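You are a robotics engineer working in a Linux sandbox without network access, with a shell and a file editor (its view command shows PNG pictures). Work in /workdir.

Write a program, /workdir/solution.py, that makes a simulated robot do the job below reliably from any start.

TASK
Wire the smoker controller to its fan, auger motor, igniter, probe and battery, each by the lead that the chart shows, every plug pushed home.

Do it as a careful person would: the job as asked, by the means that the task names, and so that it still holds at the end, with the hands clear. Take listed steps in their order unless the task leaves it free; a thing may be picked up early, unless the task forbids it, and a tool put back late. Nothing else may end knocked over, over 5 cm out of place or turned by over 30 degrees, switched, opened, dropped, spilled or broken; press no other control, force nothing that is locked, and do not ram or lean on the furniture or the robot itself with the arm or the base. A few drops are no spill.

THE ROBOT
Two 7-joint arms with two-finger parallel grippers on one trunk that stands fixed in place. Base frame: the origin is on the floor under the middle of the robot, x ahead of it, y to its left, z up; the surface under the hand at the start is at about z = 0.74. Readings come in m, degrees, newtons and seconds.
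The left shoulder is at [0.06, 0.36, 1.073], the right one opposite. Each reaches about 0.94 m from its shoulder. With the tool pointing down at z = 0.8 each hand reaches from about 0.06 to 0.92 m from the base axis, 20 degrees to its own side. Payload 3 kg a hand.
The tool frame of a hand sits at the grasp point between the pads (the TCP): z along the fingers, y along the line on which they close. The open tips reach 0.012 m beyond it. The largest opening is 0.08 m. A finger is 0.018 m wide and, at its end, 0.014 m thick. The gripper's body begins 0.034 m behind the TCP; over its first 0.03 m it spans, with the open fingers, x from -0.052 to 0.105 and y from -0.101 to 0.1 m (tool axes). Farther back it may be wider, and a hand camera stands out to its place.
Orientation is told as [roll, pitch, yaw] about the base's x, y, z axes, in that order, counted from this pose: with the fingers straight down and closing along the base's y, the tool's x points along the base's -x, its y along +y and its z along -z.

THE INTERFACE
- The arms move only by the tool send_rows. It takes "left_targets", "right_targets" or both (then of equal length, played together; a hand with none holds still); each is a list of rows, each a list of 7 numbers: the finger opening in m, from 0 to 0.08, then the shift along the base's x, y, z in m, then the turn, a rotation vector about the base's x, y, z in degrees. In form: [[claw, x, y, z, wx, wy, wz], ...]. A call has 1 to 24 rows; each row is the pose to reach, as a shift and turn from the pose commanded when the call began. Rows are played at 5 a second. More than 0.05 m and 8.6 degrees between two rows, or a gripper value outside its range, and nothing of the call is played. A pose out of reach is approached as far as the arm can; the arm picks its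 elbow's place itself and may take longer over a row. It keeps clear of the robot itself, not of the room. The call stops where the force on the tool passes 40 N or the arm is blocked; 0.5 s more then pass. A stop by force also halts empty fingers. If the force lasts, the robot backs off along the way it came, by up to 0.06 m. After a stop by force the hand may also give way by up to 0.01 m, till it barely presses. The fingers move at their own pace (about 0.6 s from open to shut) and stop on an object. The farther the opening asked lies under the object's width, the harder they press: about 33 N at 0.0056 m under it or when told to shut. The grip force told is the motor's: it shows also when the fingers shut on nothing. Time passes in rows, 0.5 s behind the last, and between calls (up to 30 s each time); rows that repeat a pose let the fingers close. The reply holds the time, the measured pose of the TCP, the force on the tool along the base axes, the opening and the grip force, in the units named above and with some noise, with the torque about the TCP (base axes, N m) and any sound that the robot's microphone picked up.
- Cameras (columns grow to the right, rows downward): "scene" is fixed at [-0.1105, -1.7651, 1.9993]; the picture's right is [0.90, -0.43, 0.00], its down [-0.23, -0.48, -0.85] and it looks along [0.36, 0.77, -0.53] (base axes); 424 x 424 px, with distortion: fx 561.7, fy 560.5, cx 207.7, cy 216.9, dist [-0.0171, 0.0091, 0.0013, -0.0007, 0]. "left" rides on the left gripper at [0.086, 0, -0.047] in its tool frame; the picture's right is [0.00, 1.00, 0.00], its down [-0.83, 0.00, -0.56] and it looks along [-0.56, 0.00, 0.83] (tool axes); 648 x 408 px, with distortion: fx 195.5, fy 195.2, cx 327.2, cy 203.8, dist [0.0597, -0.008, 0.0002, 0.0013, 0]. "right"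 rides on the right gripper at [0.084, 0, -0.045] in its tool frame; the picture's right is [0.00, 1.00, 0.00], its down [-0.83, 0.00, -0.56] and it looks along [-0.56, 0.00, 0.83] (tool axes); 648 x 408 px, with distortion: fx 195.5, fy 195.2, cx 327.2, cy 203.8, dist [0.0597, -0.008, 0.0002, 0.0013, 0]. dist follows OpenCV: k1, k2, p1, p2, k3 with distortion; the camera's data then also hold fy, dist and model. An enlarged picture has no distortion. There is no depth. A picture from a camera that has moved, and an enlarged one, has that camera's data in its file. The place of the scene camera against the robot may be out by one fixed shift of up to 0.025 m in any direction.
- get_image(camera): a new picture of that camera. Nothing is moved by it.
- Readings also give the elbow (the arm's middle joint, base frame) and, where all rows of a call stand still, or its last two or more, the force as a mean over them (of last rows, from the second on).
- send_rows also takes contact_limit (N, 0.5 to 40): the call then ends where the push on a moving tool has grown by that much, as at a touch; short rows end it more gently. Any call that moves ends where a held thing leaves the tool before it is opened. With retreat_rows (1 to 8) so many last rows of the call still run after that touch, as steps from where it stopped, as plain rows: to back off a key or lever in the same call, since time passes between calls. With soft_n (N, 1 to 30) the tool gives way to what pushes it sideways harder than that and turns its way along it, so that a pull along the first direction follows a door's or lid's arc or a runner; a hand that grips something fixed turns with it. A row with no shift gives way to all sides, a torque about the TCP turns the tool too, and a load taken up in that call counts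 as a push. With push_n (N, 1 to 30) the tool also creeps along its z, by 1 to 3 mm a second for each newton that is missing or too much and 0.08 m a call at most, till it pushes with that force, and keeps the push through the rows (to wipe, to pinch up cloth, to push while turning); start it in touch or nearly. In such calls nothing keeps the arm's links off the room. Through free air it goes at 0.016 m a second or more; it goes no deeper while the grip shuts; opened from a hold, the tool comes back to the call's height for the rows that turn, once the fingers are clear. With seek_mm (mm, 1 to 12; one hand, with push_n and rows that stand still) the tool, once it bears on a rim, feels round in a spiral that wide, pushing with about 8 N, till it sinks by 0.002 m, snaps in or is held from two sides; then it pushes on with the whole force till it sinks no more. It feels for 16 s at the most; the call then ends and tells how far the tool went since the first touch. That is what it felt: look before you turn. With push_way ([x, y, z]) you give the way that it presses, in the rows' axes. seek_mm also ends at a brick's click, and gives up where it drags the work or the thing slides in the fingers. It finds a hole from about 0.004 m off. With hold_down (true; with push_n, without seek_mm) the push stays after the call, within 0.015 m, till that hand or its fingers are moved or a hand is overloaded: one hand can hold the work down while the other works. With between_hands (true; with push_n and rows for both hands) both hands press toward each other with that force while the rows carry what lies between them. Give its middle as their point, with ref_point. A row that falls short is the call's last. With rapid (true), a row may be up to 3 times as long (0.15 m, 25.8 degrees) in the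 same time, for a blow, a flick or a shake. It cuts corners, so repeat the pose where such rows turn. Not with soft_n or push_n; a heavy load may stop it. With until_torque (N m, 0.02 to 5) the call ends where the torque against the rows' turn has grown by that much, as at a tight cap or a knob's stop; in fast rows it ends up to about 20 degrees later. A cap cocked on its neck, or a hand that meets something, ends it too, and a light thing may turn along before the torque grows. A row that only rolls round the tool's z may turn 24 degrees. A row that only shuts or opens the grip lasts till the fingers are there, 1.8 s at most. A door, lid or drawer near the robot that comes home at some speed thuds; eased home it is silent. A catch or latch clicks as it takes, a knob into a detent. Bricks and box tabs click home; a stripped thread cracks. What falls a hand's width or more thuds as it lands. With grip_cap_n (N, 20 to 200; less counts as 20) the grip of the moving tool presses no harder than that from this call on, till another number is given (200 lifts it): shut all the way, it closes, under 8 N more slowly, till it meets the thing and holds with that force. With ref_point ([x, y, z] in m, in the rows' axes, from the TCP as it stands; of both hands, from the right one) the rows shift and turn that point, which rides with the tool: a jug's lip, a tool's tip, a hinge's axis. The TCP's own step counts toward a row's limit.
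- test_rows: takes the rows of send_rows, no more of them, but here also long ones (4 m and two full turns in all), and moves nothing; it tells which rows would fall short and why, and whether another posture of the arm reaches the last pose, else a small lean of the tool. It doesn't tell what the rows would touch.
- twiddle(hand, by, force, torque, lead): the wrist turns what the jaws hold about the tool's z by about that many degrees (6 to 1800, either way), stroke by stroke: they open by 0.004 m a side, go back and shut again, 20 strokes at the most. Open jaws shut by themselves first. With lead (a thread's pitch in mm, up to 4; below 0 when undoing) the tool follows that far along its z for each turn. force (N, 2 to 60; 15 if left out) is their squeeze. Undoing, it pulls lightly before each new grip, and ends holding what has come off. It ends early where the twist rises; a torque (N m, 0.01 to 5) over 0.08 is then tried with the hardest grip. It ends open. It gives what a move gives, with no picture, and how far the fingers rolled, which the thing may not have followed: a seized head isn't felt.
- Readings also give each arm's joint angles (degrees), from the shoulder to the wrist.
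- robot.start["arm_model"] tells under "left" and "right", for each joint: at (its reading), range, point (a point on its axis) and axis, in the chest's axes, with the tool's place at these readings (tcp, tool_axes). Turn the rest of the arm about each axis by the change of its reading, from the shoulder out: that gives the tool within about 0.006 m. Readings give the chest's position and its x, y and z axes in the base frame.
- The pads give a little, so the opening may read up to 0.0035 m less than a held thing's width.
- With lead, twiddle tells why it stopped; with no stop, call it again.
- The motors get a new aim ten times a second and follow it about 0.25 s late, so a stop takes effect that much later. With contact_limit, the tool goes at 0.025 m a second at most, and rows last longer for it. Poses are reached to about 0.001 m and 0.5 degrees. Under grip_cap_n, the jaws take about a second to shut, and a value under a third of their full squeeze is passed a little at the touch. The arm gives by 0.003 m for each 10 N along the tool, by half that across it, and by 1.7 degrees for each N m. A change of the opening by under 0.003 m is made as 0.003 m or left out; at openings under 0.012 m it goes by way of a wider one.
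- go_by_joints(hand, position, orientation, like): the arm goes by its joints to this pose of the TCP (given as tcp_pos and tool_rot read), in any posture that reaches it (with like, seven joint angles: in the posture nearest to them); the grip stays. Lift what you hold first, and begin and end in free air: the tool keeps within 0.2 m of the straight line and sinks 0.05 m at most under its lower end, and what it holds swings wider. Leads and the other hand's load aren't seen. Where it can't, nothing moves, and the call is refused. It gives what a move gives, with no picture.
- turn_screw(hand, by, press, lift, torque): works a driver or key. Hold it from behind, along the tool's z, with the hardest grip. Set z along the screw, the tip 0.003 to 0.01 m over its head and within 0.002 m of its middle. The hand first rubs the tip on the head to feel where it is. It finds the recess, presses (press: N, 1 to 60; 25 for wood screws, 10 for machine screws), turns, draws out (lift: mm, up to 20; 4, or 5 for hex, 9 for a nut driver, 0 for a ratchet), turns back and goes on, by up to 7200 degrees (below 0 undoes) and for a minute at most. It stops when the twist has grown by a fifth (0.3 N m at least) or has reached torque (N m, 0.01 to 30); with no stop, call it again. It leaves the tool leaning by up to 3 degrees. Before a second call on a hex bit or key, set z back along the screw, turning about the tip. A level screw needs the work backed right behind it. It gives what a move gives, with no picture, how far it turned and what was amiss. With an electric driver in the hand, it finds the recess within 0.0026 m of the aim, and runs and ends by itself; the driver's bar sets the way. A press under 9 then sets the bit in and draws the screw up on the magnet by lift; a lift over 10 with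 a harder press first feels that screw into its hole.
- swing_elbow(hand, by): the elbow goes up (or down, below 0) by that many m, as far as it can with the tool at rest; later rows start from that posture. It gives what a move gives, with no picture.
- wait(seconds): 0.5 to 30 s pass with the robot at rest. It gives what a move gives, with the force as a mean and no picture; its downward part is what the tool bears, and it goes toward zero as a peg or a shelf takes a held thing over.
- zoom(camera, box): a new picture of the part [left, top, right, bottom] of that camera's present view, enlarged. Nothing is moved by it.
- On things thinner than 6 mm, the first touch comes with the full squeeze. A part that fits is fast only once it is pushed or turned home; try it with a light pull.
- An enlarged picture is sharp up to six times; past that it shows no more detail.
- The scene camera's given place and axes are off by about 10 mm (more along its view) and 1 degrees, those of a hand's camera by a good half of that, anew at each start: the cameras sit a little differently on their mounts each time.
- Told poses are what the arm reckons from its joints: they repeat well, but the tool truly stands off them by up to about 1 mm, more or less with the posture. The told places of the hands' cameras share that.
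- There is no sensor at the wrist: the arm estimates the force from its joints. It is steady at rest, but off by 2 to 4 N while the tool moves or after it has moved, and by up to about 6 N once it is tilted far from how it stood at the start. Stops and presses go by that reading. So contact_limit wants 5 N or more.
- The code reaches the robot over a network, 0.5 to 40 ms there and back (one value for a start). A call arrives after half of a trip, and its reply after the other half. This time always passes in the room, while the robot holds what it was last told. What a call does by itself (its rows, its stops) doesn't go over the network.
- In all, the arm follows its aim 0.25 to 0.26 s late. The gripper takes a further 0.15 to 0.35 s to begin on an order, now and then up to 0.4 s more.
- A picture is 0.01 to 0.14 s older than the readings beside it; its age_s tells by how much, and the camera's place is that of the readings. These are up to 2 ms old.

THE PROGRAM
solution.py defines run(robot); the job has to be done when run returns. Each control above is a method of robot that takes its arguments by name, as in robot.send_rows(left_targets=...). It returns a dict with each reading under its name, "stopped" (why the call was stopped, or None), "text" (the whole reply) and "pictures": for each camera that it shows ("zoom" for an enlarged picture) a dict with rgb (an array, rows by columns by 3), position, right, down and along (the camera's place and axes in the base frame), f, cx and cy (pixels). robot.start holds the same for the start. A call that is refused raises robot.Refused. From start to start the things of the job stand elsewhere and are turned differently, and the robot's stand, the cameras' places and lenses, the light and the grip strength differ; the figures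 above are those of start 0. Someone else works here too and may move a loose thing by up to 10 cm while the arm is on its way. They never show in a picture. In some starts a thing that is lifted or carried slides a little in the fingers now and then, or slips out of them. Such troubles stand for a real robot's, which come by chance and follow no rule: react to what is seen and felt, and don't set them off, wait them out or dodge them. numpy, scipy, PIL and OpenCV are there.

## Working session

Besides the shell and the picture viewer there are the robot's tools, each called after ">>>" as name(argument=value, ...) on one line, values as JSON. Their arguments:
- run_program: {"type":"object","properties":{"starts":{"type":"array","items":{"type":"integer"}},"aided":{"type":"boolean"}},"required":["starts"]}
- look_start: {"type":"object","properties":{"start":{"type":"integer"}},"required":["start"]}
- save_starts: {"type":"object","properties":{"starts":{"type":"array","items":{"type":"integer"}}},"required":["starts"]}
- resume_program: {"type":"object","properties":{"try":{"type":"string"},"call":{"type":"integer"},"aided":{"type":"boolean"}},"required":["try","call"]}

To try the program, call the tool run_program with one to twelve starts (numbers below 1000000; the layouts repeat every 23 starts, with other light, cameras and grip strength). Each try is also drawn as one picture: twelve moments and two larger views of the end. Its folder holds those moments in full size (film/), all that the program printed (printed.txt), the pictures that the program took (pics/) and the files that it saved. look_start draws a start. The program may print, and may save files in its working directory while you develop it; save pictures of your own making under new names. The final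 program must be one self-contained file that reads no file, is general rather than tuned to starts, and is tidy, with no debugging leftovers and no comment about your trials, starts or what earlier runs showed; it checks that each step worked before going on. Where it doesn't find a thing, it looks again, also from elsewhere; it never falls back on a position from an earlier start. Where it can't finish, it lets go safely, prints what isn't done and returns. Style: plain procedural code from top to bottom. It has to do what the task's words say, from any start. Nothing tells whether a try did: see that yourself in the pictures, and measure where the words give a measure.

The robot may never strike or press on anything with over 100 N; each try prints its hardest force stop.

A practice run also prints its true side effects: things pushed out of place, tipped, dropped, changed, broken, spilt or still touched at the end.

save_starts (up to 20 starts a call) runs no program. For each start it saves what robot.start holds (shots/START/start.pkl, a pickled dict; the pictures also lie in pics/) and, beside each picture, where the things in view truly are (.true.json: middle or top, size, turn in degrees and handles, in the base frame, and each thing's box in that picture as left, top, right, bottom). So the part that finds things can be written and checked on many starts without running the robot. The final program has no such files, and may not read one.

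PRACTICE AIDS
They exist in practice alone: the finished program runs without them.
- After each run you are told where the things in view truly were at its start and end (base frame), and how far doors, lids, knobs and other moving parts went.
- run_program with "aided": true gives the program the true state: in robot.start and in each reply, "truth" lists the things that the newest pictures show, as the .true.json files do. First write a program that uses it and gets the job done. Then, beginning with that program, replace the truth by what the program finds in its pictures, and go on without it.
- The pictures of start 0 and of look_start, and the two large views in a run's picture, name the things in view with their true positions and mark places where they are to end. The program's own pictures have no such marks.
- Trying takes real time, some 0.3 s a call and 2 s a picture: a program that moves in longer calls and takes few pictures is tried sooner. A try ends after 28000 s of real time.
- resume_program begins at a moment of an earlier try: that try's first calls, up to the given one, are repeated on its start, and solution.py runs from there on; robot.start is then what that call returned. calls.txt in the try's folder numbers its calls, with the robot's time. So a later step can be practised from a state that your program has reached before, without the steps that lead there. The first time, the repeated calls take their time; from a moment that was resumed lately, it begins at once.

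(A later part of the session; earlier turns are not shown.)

```bash
cd /workdir && ls && cat src/h_insert.py && echo ------- && cat src_v5/h_insert.py
```

```text
__pycache__
dev
pics
runs
shots
solution.py
src
src_v1
src_v2
src_v3
src_v4
src_v5
src_v6
start0
tmp
# ---------------------------------------------------------------- plugging in

def sight_socket(job, grip):
    """With the held plug just under its socket, see the ring. Gives the pose that brings the plug home, or None."""
    hand, socket = grip.hand, job.sockets[grip.socket]
    if not move(job, {hand: [shifted(socket_pose(job, grip.socket, 0.026), -UP * 0.02)]}, STEADY, settle=2):
        return None
    job.aim[hand] = measured_pose(job, hand)
    view = look(job, hand, corners(job.aim[hand][:3], job.left * 0.025, UP * 0.026))
    rings = on_plane(view, find_rings(view, socket, job.left, 0.016, 0.016, 0.00025), socket, job.inward)
    return shifted(socket_pose(job, grip.socket, 0.0), rings[0] - socket if len(rings) == 1 else 0 * socket)


def press(job, hand, force, rows=12, stir=0.0, **options):
    """Push the held plug at the panel, or pull it with a force below zero. Tells whether it snapped home."""
    before = len(job.heard)
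    steps = [shifted(job.aim[hand], stir * (np.sin(turn) * UP + np.sin(2 * turn) * job.left))
             for turn in np.linspace(0, 2 * np.pi, rows)]
    play(job, {hand: steps}, push_n=abs(force), push_way=(np.sign(force) * job.inward).tolist(), **options)
    job.aim[hand] = measured_pose(job, hand)
    return "snap" in job.heard[before:]


def sticks(job, hand):
    """Whether the held plug stays where it is under a light pull, as it does once its pin is in the hole."""
    start = job.aim[hand]
    press(job, hand, -7, 10)
    return (start - job.aim[hand])[:3] @ job.inward < 0.0025


def push_in(job, grip):
    """Push a plug straight in. Feel for the hole if its pin misses; push on its shoulder if it is too tight for the grip.

    Tells whether it snapped home.
    """
    hand, near = grip.hand, shifted(grip.home, -job.inward * 0.012)
    if not move(job, {hand: [shifted(near, -job.inward * 0.012), near]}, SLOW, settle=1):
        return False
    if press(job, hand, 17):
        return True
    if not sticks(job, hand):
        move(job, {hand: [near]}, CREEP, settle=1)
        if press(job, hand, 9, 2, seek_mm=4) or press(job, hand, 17):
            return True
        if not sticks(job, hand):
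            return False
    if press(job, hand, PUSH):
        return True
    press(job, hand, 3, 6)
    set_fingers(job, hand, PLUG_OPENING)
    move(job, {hand: [shifted(grip.home, -job.inward * SHOULDER_BACK)]}, CREEP, settle=1)
    set_fingers(job, hand, 0.0)
    grip.widths = (0.003, grip.widths[1])
    return holding(job, grip) and (press(job, hand, 27) or press(job, hand, 30, 24, stir=0.002))


def plug_in(job, scene, grip):
    """Bring the held plug to its socket and push it home; if that fails, lay it down again."""
    hand = grip.hand
    start, goal = at_height(job, job.aim[hand], CARRY), at_height(job, socket_pose(job, grip.socket, 0.045), CARRY)
    turned = start + (goal - start) * min(0.12 / np.linalg.norm((goal - start)[:3]), 1.0)
    turned[3] = goal[3]
    grip.home = sight_socket(job, grip) if carry(job, grip, [start, turned, goal]) else None
    if grip.home is not None and holding(job, grip):
        if push_in(job, grip):
            press(job, hand, max(PUSH, -force_on(job, hand) @ job.inward), 6)
            press(job, hand, 5, 6)
            job.home[grip.socket], job.misses = grip, dict.fromkeys(HANDS, 0)
            rise(job, hand)
            return
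        move(job, {hand: [shifted(grip.home, -job.inward * 0.04)]}, CREEP)
        job.misses[hand] += 1
    job.tried.append(grip.pose)
    put_down(job, grip, resting_pose(job, scene, grip))


def unplug(job, scene, socket):
    """Pull a plug out again and lay it near where it was taken, so that its lead can be laid out anew."""
    grip = job.home[socket]
    hand, above = grip.hand, shifted(grip.home, UP * 0.025 - job.inward * 0.003)
    job.opening[hand] = PLUG_OPENING
    if (hover_over(job, hand, shifted(grip.home, -job.inward * 0.04)) and move(job, {hand: [above]}, STEADY)
            and move(job, {hand: [grip.home]}, CREEP, settle=1)):
        set_fingers(job, hand, 0.0)
        if holding(job, grip) and move(job, {hand: [shifted(grip.home, -job.inward * 0.026)]}, CREEP) and holding(job, grip):
            del job.home[socket]
            job.unplugged.append(socket)
            job.tried, job.moves[grip.lead], job.misses = [grip.pose] * 2, 0, dict.fromkeys(HANDS, 0)
            put_down(job, grip, resting_pose(job, scene, grip))
            return
    rise(job, hand)


def check_sockets(job):
    """Look at the panel, and count every socket whose hole can be seen as open again."""
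    job.heard = ""
    move(job, {hand: [pose(on_panel(job, 0.12, 0.22 * side, 0.13), job.ahead, 25)] for hand, side in SIDE.items()}, settle=1)
    for hand, side in SIDE.items():
        for aside, reach in ((0.0, 0.12), (0.3 * side, 0.18)):
            middle = on_panel(job, 0, aside, 0)
            view = look(job, hand, corners(middle, job.left * reach, UP * 0.045))
            for ring in on_plane(view, find_rings(view, middle, job.left, reach + 0.04, 0.04), job.middle, job.inward):
                gaps = np.linalg.norm(job.sockets - ring, axis=1)
                if gaps.min() < 0.006:
                    job.home.pop(np.argmin(gaps), None)


-------
# ---------------------------------------------------------------- plugging in

def sight_socket(job, grip):
    """With the held plug just under its socket, see the ring. Gives the pose that brings the plug home, or None."""
    hand, socket = grip.hand, job.sockets[grip.socket]
    if not move(job, {hand: [shifted(socket_pose(job, grip.socket, 0.026), -UP * 0.02)]}, STEADY, settle=2):
        return None
    job.aim[hand] = measured_pose(job, hand)
    view = look(job, hand, corners(job.aim[hand][:3], job.left * 0.025, UP * 0.026))
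    rings = on_plane(view, find_rings(view, socket, job.left, 0.016, 0.016, 0.00025), socket, job.inward)
    return shifted(socket_pose(job, grip.socket, 0.0), rings[0] - socket if len(rings) == 1 else 0 * socket)


def press(job, hand, steps, **options):
    """Push the held plug at the panel while the hand goes through the poses. Tells whether it snapped home."""
    before = len(job.heard)
    play(job, {hand: steps}, push_n=PUSH, push_way=job.inward.tolist(), **options)
    load = -force_on(job, hand) @ job.inward
    if load > 12:
        play(job, {hand: [shifted(job.aim[hand], -job.inward * GIVE * (load - 4))] * 2})
    job.aim[hand] = measured_pose(job, hand)
    return "snap" in job.heard[before:]


def rocked(job, start, pivot, by):
    """A pose that leans more by so many degrees, turned about the pivot."""
    arm = Rotation.from_rotvec(-by * job.left, degrees=True).apply(start[:3] - pivot)
    return pose(pivot + arm, start[3], start[4] + by, start[5])


def push_in(job, grip, home):
    """Feel for the hole and push; rock a plug that sticks in it. Tells whether it snapped home."""
    hand = grip.hand
    if not move(job, {hand: [shifted(home, -job.inward * 0.024), shifted(home, -job.inward * 0.012)]}, SLOW, settle=1):
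        return False
    if press(job, hand, [job.aim[hand]] * 2, seek_mm=4):
        return True
    if (job.aim[hand] - home)[:3] @ job.inward < PIN_IN or not holding(job, grip):
        return False
    return any(press(job, hand, [rocked(job, job.aim[hand], job.sockets[grip.socket], by * part)
                                 for part in np.clip(np.arange(-2, 10) / 7, 0, 1)], soft_n=6)
               for by in (10, -16))


def plug_in(job, scene, grip):
    """Bring the held plug to its socket and push it home; if that fails, lay it down again."""
    hand = grip.hand
    start, goal = at_height(job, job.aim[hand], CARRY), at_height(job, socket_pose(job, grip.socket, 0.045), CARRY)
    turned = start + (goal - start) * min(0.12 / np.linalg.norm((goal - start)[:3]), 1.0)
    turned[3] = goal[3]
    sighted = sight_socket(job, grip) if carry(job, grip, [start, turned, goal]) else None
    if sighted is not None:
        aside = job.bias[hand]
        for _ in range(2):
            snapped = holding(job, grip) and push_in(job, grip, shifted(sighted, aside))
            depth = (job.aim[hand] - sighted)[:3] @ job.inward
            if depth > PIN_IN:
                aside = np.clip((job.aim[hand] - sighted)[:3] - depth * job.inward, -0.004, 0.004)
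            if snapped:
                job.bias[hand], job.misses = (job.bias[hand] + aside) / 2, dict.fromkeys(HANDS, 0)
                job.home[grip.socket], grip.home = grip, pose(job.aim[hand][:3], job.ahead)
                rise(job, hand)
                return
            move(job, {hand: [shifted(job.aim[hand], -job.inward * (0.024 + depth))]}, CREEP)
        job.misses[hand] += 1
    job.tried.append(grip.pose)
    put_down(job, grip, resting_pose(job, scene, grip))


def unplug(job, scene, socket):
    """Pull a plug out again and lay it near where it was taken, so that its lead can be laid out anew."""
    grip = job.home[socket]
    hand, above = grip.hand, shifted(grip.home, UP * 0.025 - job.inward * 0.003)
    job.opening[hand] = PLUG_OPENING
    if (hover_over(job, hand, shifted(grip.home, -job.inward * 0.04)) and move(job, {hand: [above]}, STEADY)
            and move(job, {hand: [grip.home]}, CREEP, settle=1)):
        set_fingers(job, hand, 0.0)
        if holding(job, grip) and move(job, {hand: [shifted(grip.home, -job.inward * 0.026)]}, CREEP) and holding(job, grip):
            del job.home[socket]
            job.unplugged.append(socket)
            job.tried, job.moves[grip.lead], job.misses = [grip.pose] * 2, 0, dict.fromkeys(HANDS, 0)
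            put_down(job, grip, resting_pose(job, scene, grip))
            return
    rise(job, hand)


def check_sockets(job):
    """Look at the panel, and count every socket whose hole can be seen as open again."""
    job.heard = ""
    move(job, {hand: [pose(on_panel(job, 0.12, 0.22 * side, 0.13), job.ahead, 25)] for hand, side in SIDE.items()}, settle=1)
    for hand, side in SIDE.items():
        for aside, reach in ((0.0, 0.12), (0.3 * side, 0.18)):
            middle = on_panel(job, 0, aside, 0)
            view = look(job, hand, corners(middle, job.left * reach, UP * 0.045))
            for ring in on_plane(view, find_rings(view, middle, job.left, reach + 0.04, 0.04), job.middle, job.inward):
                gaps = np.linalg.norm(job.sockets - ring, axis=1)
                if gaps.min() < 0.006:
                    job.home.pop(np.argmin(gaps), None)
```

```bash
cd /workdir && cat src/a_base.py src/z_run.py
```

```text
"""Wire the smoker controller to its five devices with the leads that the chart names."""

from itertools import combinations, product
from types import SimpleNamespace

import cv2
import numpy as np
from scipy import ndimage, sparse
from scipy.optimize import least_squares, linear_sum_assignment
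from scipy.sparse.csgraph import connected_components, dijkstra
from scipy.spatial import cKDTree
from scipy.spatial.transform import Rotation

PORTS = ("FAN", "AUGER", "IGNITER", "PROBE", "POWER")
HANDS = ("left", "right")
SIDE = {"left": 1.0, "right": -1.0}
UP = np.array([0.0, 0.0, 1.0])
TOOL_DOWN = np.diag([-1.0, 1.0, -1.0])
POSTURE = [0.0, 15.0, 0.0, 115.0, 0.0, 70.0, 0.0]  # joint angles with the elbow up and the wrist unwound
REACH = 0.795  # from shoulder to wrist
ROW_TURN = 8.3
FAST, STEADY, SLOW, CREEP = 0.045, 0.025, 0.012, 0.005  # m for each row
PUSH = 22.0  # N on a plug

# Sizes of the things, in m.
TABLE_GUESS = 0.74
SOCKET_HEIGHT = 0.046
SOCKET_PITCH = 0.042
HOLE_RADIUS, RING_RADIUS = 0.0033, 0.0083
BOARD_EDGE = 0.012
PLUG_RADIUS, PLUG_LENGTH = 0.0065, 0.0265
LEG = 0.225  # from a plug's middle to the bend halfway along its lead

# How a plug is held: the lean of the hand, and the TCP's place behind and above the plug's middle.
LEAN = 24.0
GRIP_BACK, GRIP_UP = 0.011, 0.0085
PLUG_OPENING = 0.022
SHOULDER_BACK = 0.021  # this far back from that grip the fingers shut behind the body of a plug that is half in
PINCH_BACK = -0.002
PINCH_SKEWS = np.array([0.0, -12.0, 12.0, -24.0, 24.0, -36.0, 36.0])
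READY = 0.175  # this far from the panel a hand fits beside a plug, and the table's edge is not too near
RAKED = 0.11  # this far from the panel a cable can be pinched whichever way it runs
# Heights of the TCP over the table: with the fingertips on it, while carrying, and clear of everything.
TOUCH, CARRY, HOVER = 0.015, 0.085, 0.18


class CannotFinish(Exception):
    """The job cannot be taken any further."""


# ---------------------------------------------------------------- geometry

def unit(v):
    return v / np.linalg.norm(v, axis=-1, keepdims=True)


def wrap(degrees):
    return (degrees + 180.0) % 360.0 - 180.0


def direction(heading, tilt=0.0):
    h, t = np.broadcast_arrays(np.radians(heading), np.radians(tilt))
    return np.stack([np.cos(h) * np.cos(t), np.sin(h) * np.cos(t), np.sin(t)], axis=-1)


def heading_of(v):
    return np.degrees(np.arctan2(v[..., 1], v[..., 0]))


def tool_axes(heading, lean, roll=0.0):
    """Fingers down, leaning towards the heading, the camera on the side facing away from it."""
    angles = np.stack(np.broadcast_arrays(heading, roll, -lean), axis=-1)
    return Rotation.from_euler("ZXY", angles, degrees=True).as_matrix() @ TOOL_DOWN


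def pose(position, heading, lean=LEAN, roll=0.0):
    """One pose, or an array of them, as position, heading, lean and roll."""
    return np.stack(np.broadcast_arrays(*np.transpose(position), heading, lean, roll), axis=-1).astype(float)


def shifted(start, shift):
    return start + np.concatenate([shift, np.zeros_like(shift)], axis=-1)


def turn_between(start, end):
    return Rotation.from_matrix(end @ start.T).as_rotvec(degrees=True)


# ---------------------------------------------------------------- moving

def listen(job, reply):
    """Keep the sounds that a reply of the robot tells of."""
    job.heard += " ".join(line for line in reply["text"].splitlines() if line.startswith("heard"))
    return reply


def measured_pose(job, hand):
    """Position, heading, lean and roll of a tool; the heading is counted on past half a turn."""
    turn = Rotation.from_euler("xyz", job.reading[hand + "_tool_rot"], degrees=True)
    heading, roll, pitch = turn.as_euler("ZXY", degrees=True)
    known = job.aim[hand][3] if hand in job.aim else 0.0
    return pose(job.reading[hand + "_tcp_pos"], known + wrap(heading - known), -pitch, roll)


def force_on(job, hand):
    return np.array(job.reading[hand + "_wrist_force"])


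def steps_through(start, waypoints, speed):
    """Poses through the waypoints, no farther apart than a row may be."""
    steps = []
    for end in waypoints:
        turn = np.linalg.norm(end[3:] - start[3:]) * 1.03
        count = max(np.linalg.norm(end[:3] - start[:3]) / speed, turn / ROW_TURN, 1.0)
        count = int(np.ceil(count - 1e-6))
        steps += [start + (end - start) * (k + 1) / count for k in range(count)]
        start = end
    return steps


def rows_for(start, steps, opening):
    axes = tool_axes(*start[3:])
    return [[float(opening), *(step[:3] - start[:3]).tolist(),
             *turn_between(axes, tool_axes(*step[3:])).tolist()] for step in steps]


def play(job, steps, **options):
    """Send one call's worth of poses for each named hand. Tells whether nothing stopped them."""
    rows = {hand + "_targets": rows_for(job.aim[hand], poses, job.opening[hand]) for hand, poses in steps.items()}
    job.reading = listen(job, job.robot.send_rows(**rows, **options))
    stopped = job.reading["stopped"]
    job.aim.update({hand: measured_pose(job, hand) if stopped else poses[-1] for hand, poses in steps.items()})
    return not stopped


def move(job, paths, speed=FAST, settle=0, **options):
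    """Take each named hand through its waypoints, all at once. Tells whether they arrived."""
    steps = {hand: steps_through(job.aim[hand], path, speed) for hand, path in paths.items()}
    count = max(len(s) for s in steps.values()) + settle
    steps = {hand: s + [s[-1]] * (count - len(s)) for hand, s in steps.items()}
    for first in range(0, count, 24):
        arrived = play(job, {hand: s[first:first + 24] for hand, s in steps.items()}, **options)
        for hand in HANDS:
            now = measured_pose(job, hand)
            gap = np.abs(now - job.aim[hand])
            if (gap[:3].max() > 0.004 or gap[3:].max() > 2.0) and np.linalg.norm(force_on(job, hand)) < 8:
                job.aim[hand] = now
                arrived = arrived and hand not in paths
        if not arrived:
            return False
    return True


def unwind(job, hand, goal):
    """Take an arm to a high pose by its joints, which brings it back to its usual posture."""
    move(job, {hand: [shifted(job.aim[hand], UP * max(goal[2] - job.aim[hand][2], 0.0))]})
    turn = Rotation.from_matrix(tool_axes(*goal[3:]) @ TOOL_DOWN).as_euler("xyz", degrees=True)
    try:
        job.reading = listen(job, job.robot.go_by_joints(hand=hand, position=goal[:3].tolist(),
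                                                         orientation=turn.tolist(), like=POSTURE))
    except job.robot.Refused:
        return
    job.aim[hand] = goal
    job.aim[hand] = measured_pose(job, hand)


def set_fingers(job, hand, opening):
    """Open or shut the fingers where the hand stands, and tell how far apart they end."""
    job.opening[hand] = opening
    play(job, {hand: [job.aim[hand]] * 2})
    return job.reading[hand + "_width"]


# ---------------------------------------------------------------- cameras

def camera_axes(picture):
    return Rotation.from_matrix(np.column_stack([picture[k] for k in ("right", "down", "along")])).as_matrix()


def read_mount(start, hand):
    """The told place of a hand's camera in its tool frame, and its lens."""
    picture = start["pictures"][hand]
    tool = Rotation.from_euler("xyz", start[hand + "_tool_rot"], degrees=True).as_matrix() @ TOOL_DOWN
    return SimpleNamespace(origin=tool.T @ (np.array(picture["position"]) - start[hand + "_tcp_pos"]),
                           axes=tool.T @ camera_axes(picture), lens=picture, error=np.zeros(6))


def place_camera(view, error):
    """Set a view's camera to its told place, corrected by the error of the mount."""
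    view.origin = view.told_origin + view.told_axes @ error[:3]
    view.axes = view.told_axes @ Rotation.from_rotvec(error[3:]).as_matrix()


def zoom_box(job, hand, points):
    """The part of a hand camera's present picture that holds the points."""
    mount, now = job.mount[hand], measured_pose(job, hand)
    lens, tool = mount.lens, tool_axes(*now[3:])
    camera = SimpleNamespace(told_origin=now[:3] + tool @ mount.origin, told_axes=tool @ mount.axes)
    place_camera(camera, mount.error)
    seen = (points - camera.origin) @ camera.axes
    flat = seen[:, :2] / np.maximum(seen[:, 2:], 0.01)
    square = np.minimum((flat ** 2).sum(axis=1, keepdims=True), 4.0)
    k1, k2 = lens.get("dist", (0.0, 0.0))[:2]
    pixels = flat * (1 + k1 * square + k2 * square ** 2) * lens["f"] + [lens["cx"], lens["cy"]]
    size = np.array(lens["rgb"].shape[1::-1])
    low = np.clip(np.floor(pixels.min(axis=0)), 0, size - 40)
    high = np.clip(np.ceil(pixels.max(axis=0)), low + 40, size)
    return [int(v) for v in (*low, *high)]


def look(job, hand, points):
    """An enlarged picture of the points from a hand's camera."""
    picture = listen(job, job.robot.zoom(camera=hand, box=zoom_box(job, hand, points)))["pictures"]["zoom"]
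    view = SimpleNamespace(hand=hand, rgb=np.asarray(picture["rgb"]), focal=picture["f"],
                           centre=np.array([picture["cx"], picture["cy"]]) - 0.5,
                           told_origin=np.array(picture["position"]), told_axes=camera_axes(picture))
    place_camera(view, job.mount[hand].error)
    return view


def corners(middle, *halves):
    """The corners of the box that reaches from the middle by each half edge, both ways."""
    points = np.array([middle], float)
    for half in halves:
        points = np.vstack([points - half, points + half])
    return points


def project(view, points):
    seen = (points - view.origin) @ view.axes
    return seen[..., :2] / np.maximum(seen[..., 2:], 1e-3) * view.focal + view.centre


def rays(view, pixels):
    flat = (np.asarray(pixels, float) - view.centre) / view.focal
    return unit(np.concatenate([flat, np.ones_like(flat[..., :1])], axis=-1) @ view.axes.T)


def on_plane(view, pixels, point, normal):
    way = rays(view, pixels)
    return view.origin + way * ((point - view.origin) @ normal / (way @ normal))[..., None]


def resample(view, points, image=None):
    """What a view shows at a grid of points, and where it shows anything."""
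    image = view.rgb if image is None else image
    pixels = project(view, points).astype(np.float32)
    inside = ((pixels >= 0) & (pixels <= np.array(image.shape[1::-1]) - 1)).all(axis=-1)
    return cv2.remap(image, pixels[..., 0], pixels[..., 1], cv2.INTER_LINEAR,
                     borderMode=cv2.BORDER_REPLICATE), inside


def grid(corner, across, down, width, height):
    return corner + np.arange(width)[None, :, None] * across + np.arange(height)[:, None, None] * down


# ---------------------------------------------------------------- the job

def in_the_way(job, lie):
    """Whether the present lead, once plugged in, would hang over a loose one or keep the hand from its bend."""
    return (in_front_of(job, job.lead, lie.points).mean() + in_front_of(job, job.lead, lie.bend) > 0.2
            or np.linalg.norm(job.sockets[job.ports[job.lead]] - lie.bend, axis=1).min() < 0.15)


def make_room(job, scene):
    """Move one loose lead that is tight against the panel, in the way or about to fall. Tells whether there was one."""
    present, loose = scene.lies[job.lead], [lie for lie in scene.lies if lie]
    if any(job.moves[lie.lead] < 3 and not pinchable(job, lie) and rake(job, scene, lie) for lie in loose):
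        return True
    above = {lie.lead: [other.lead for other in loose if other is not lie and lies_on(job, scene, other, lie)] for lie in loose}
    wanted = {lie.lead for lie in loose if lie is not present and edge_margin(job, lie.points) < 0.005}
    if present:
        wanted |= set(above[job.lead]) | {lie.lead for lie in loose if lie is not present and in_the_way(job, lie)}
    wanted = {lead for lead in wanted if job.moves[lead] < 4}
    wanted |= {upper for lead in wanted for upper in above[lead] if job.moves[upper] < 2}
    grips = [grip for grip in (lifting_grip(job, scene, scene.lies[lead]) for lead in wanted) if grip]
    if grips:
        move_lead(job, scene, min(grips, key=lambda grip: grip.cost + 2.5 * len(above[grip.lead]) + job.moves[grip.lead]))
    return bool(grips)


def advance(job, scene, idle):
    """Plug in one end of the present lead, or else work towards that. Tells whether there was anything to do."""
    grip, lie = plugging_grip(job, scene), scene.lies[job.lead]
    plugged = [socket for socket in job.ports[job.lead] if socket in job.home]
    limit = 3.5 - 0.7 * sum(job.misses.values()) if plugged else 1.0 + 0.5 * job.moves[job.lead] + idle
    if grip and grip.cost < limit:
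        if take(job, scene, grip, aim_at_plug):
            plug_in(job, scene, grip)
    elif plugged and idle:
        unplug(job, scene, plugged[0])
    else:
        grip = lie and lifting_grip(job, scene, lie)
        if not grip:
            return False
        move_lead(job, scene, grip)
    return True


def wire(job, lead):
    """Connect one port of the controller to its device."""
    job.lead, job.tried, job.moves, job.misses = lead, [], [0] * len(PORTS), dict.fromkeys(HANDS, 0)
    idle = 0
    for _ in range(40):
        scene = map_table(job, look_at_table(job, idle))
        idle = 0 if make_room(job, scene) or advance(job, scene, idle) else idle + 1
        if "pop" in job.heard:
            check_sockets(job)
        if not open_sockets(job, lead):
            return
        if idle > 5:
            break
    raise CannotFinish(f"the {PORTS[lead]} lead could not be plugged in")


def wire_all(job):
    """Find the sockets, read labels and chart, and wire the ports in their order until no socket is open."""
    find_controller(job)
    job.ports = read_labels(job, calibrate(job))
    job.colours = read_chart(job)
    measure_table(job, look_at_table(job))
    for _ in range(3 * len(PORTS)):
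        wire(job, next(lead for lead in range(len(PORTS)) if open_sockets(job, lead)))
        if len(job.home) == len(job.sockets):
            check_sockets(job)
        if len(job.home) == len(job.sockets):
            return
    raise CannotFinish("plugs keep coming out")


def run(robot):
    chest = np.array(robot.start["chest position"])
    job = SimpleNamespace(robot=robot, reading=robot.start, heard="", aim={}, opening=dict.fromkeys(HANDS, 0.08),
                          mount={hand: read_mount(robot.start, hand) for hand in HANDS},
                          shoulder={hand: chest + robot.start["arm_model"][hand]["point"][0] for hand in HANDS},
                          free=(BOARD_EDGE, 0.34, 0.7, -0.7), ports=None, home={}, unplugged=[])
    job.aim = {hand: measured_pose(job, hand) for hand in HANDS}
    try:
        wire_all(job)
        print("All five leads are plugged in at both ends.")
    except (CannotFinish, robot.Refused) as trouble:
        for hand in HANDS:
            if job.opening[hand] == 0.0:
                rise(job, hand)
        missing = [name for lead, name in enumerate(PORTS) if job.ports is None or open_sockets(job, lead)]
        print(f"Not done: {', '.join(missing)} ({trouble}).")
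```

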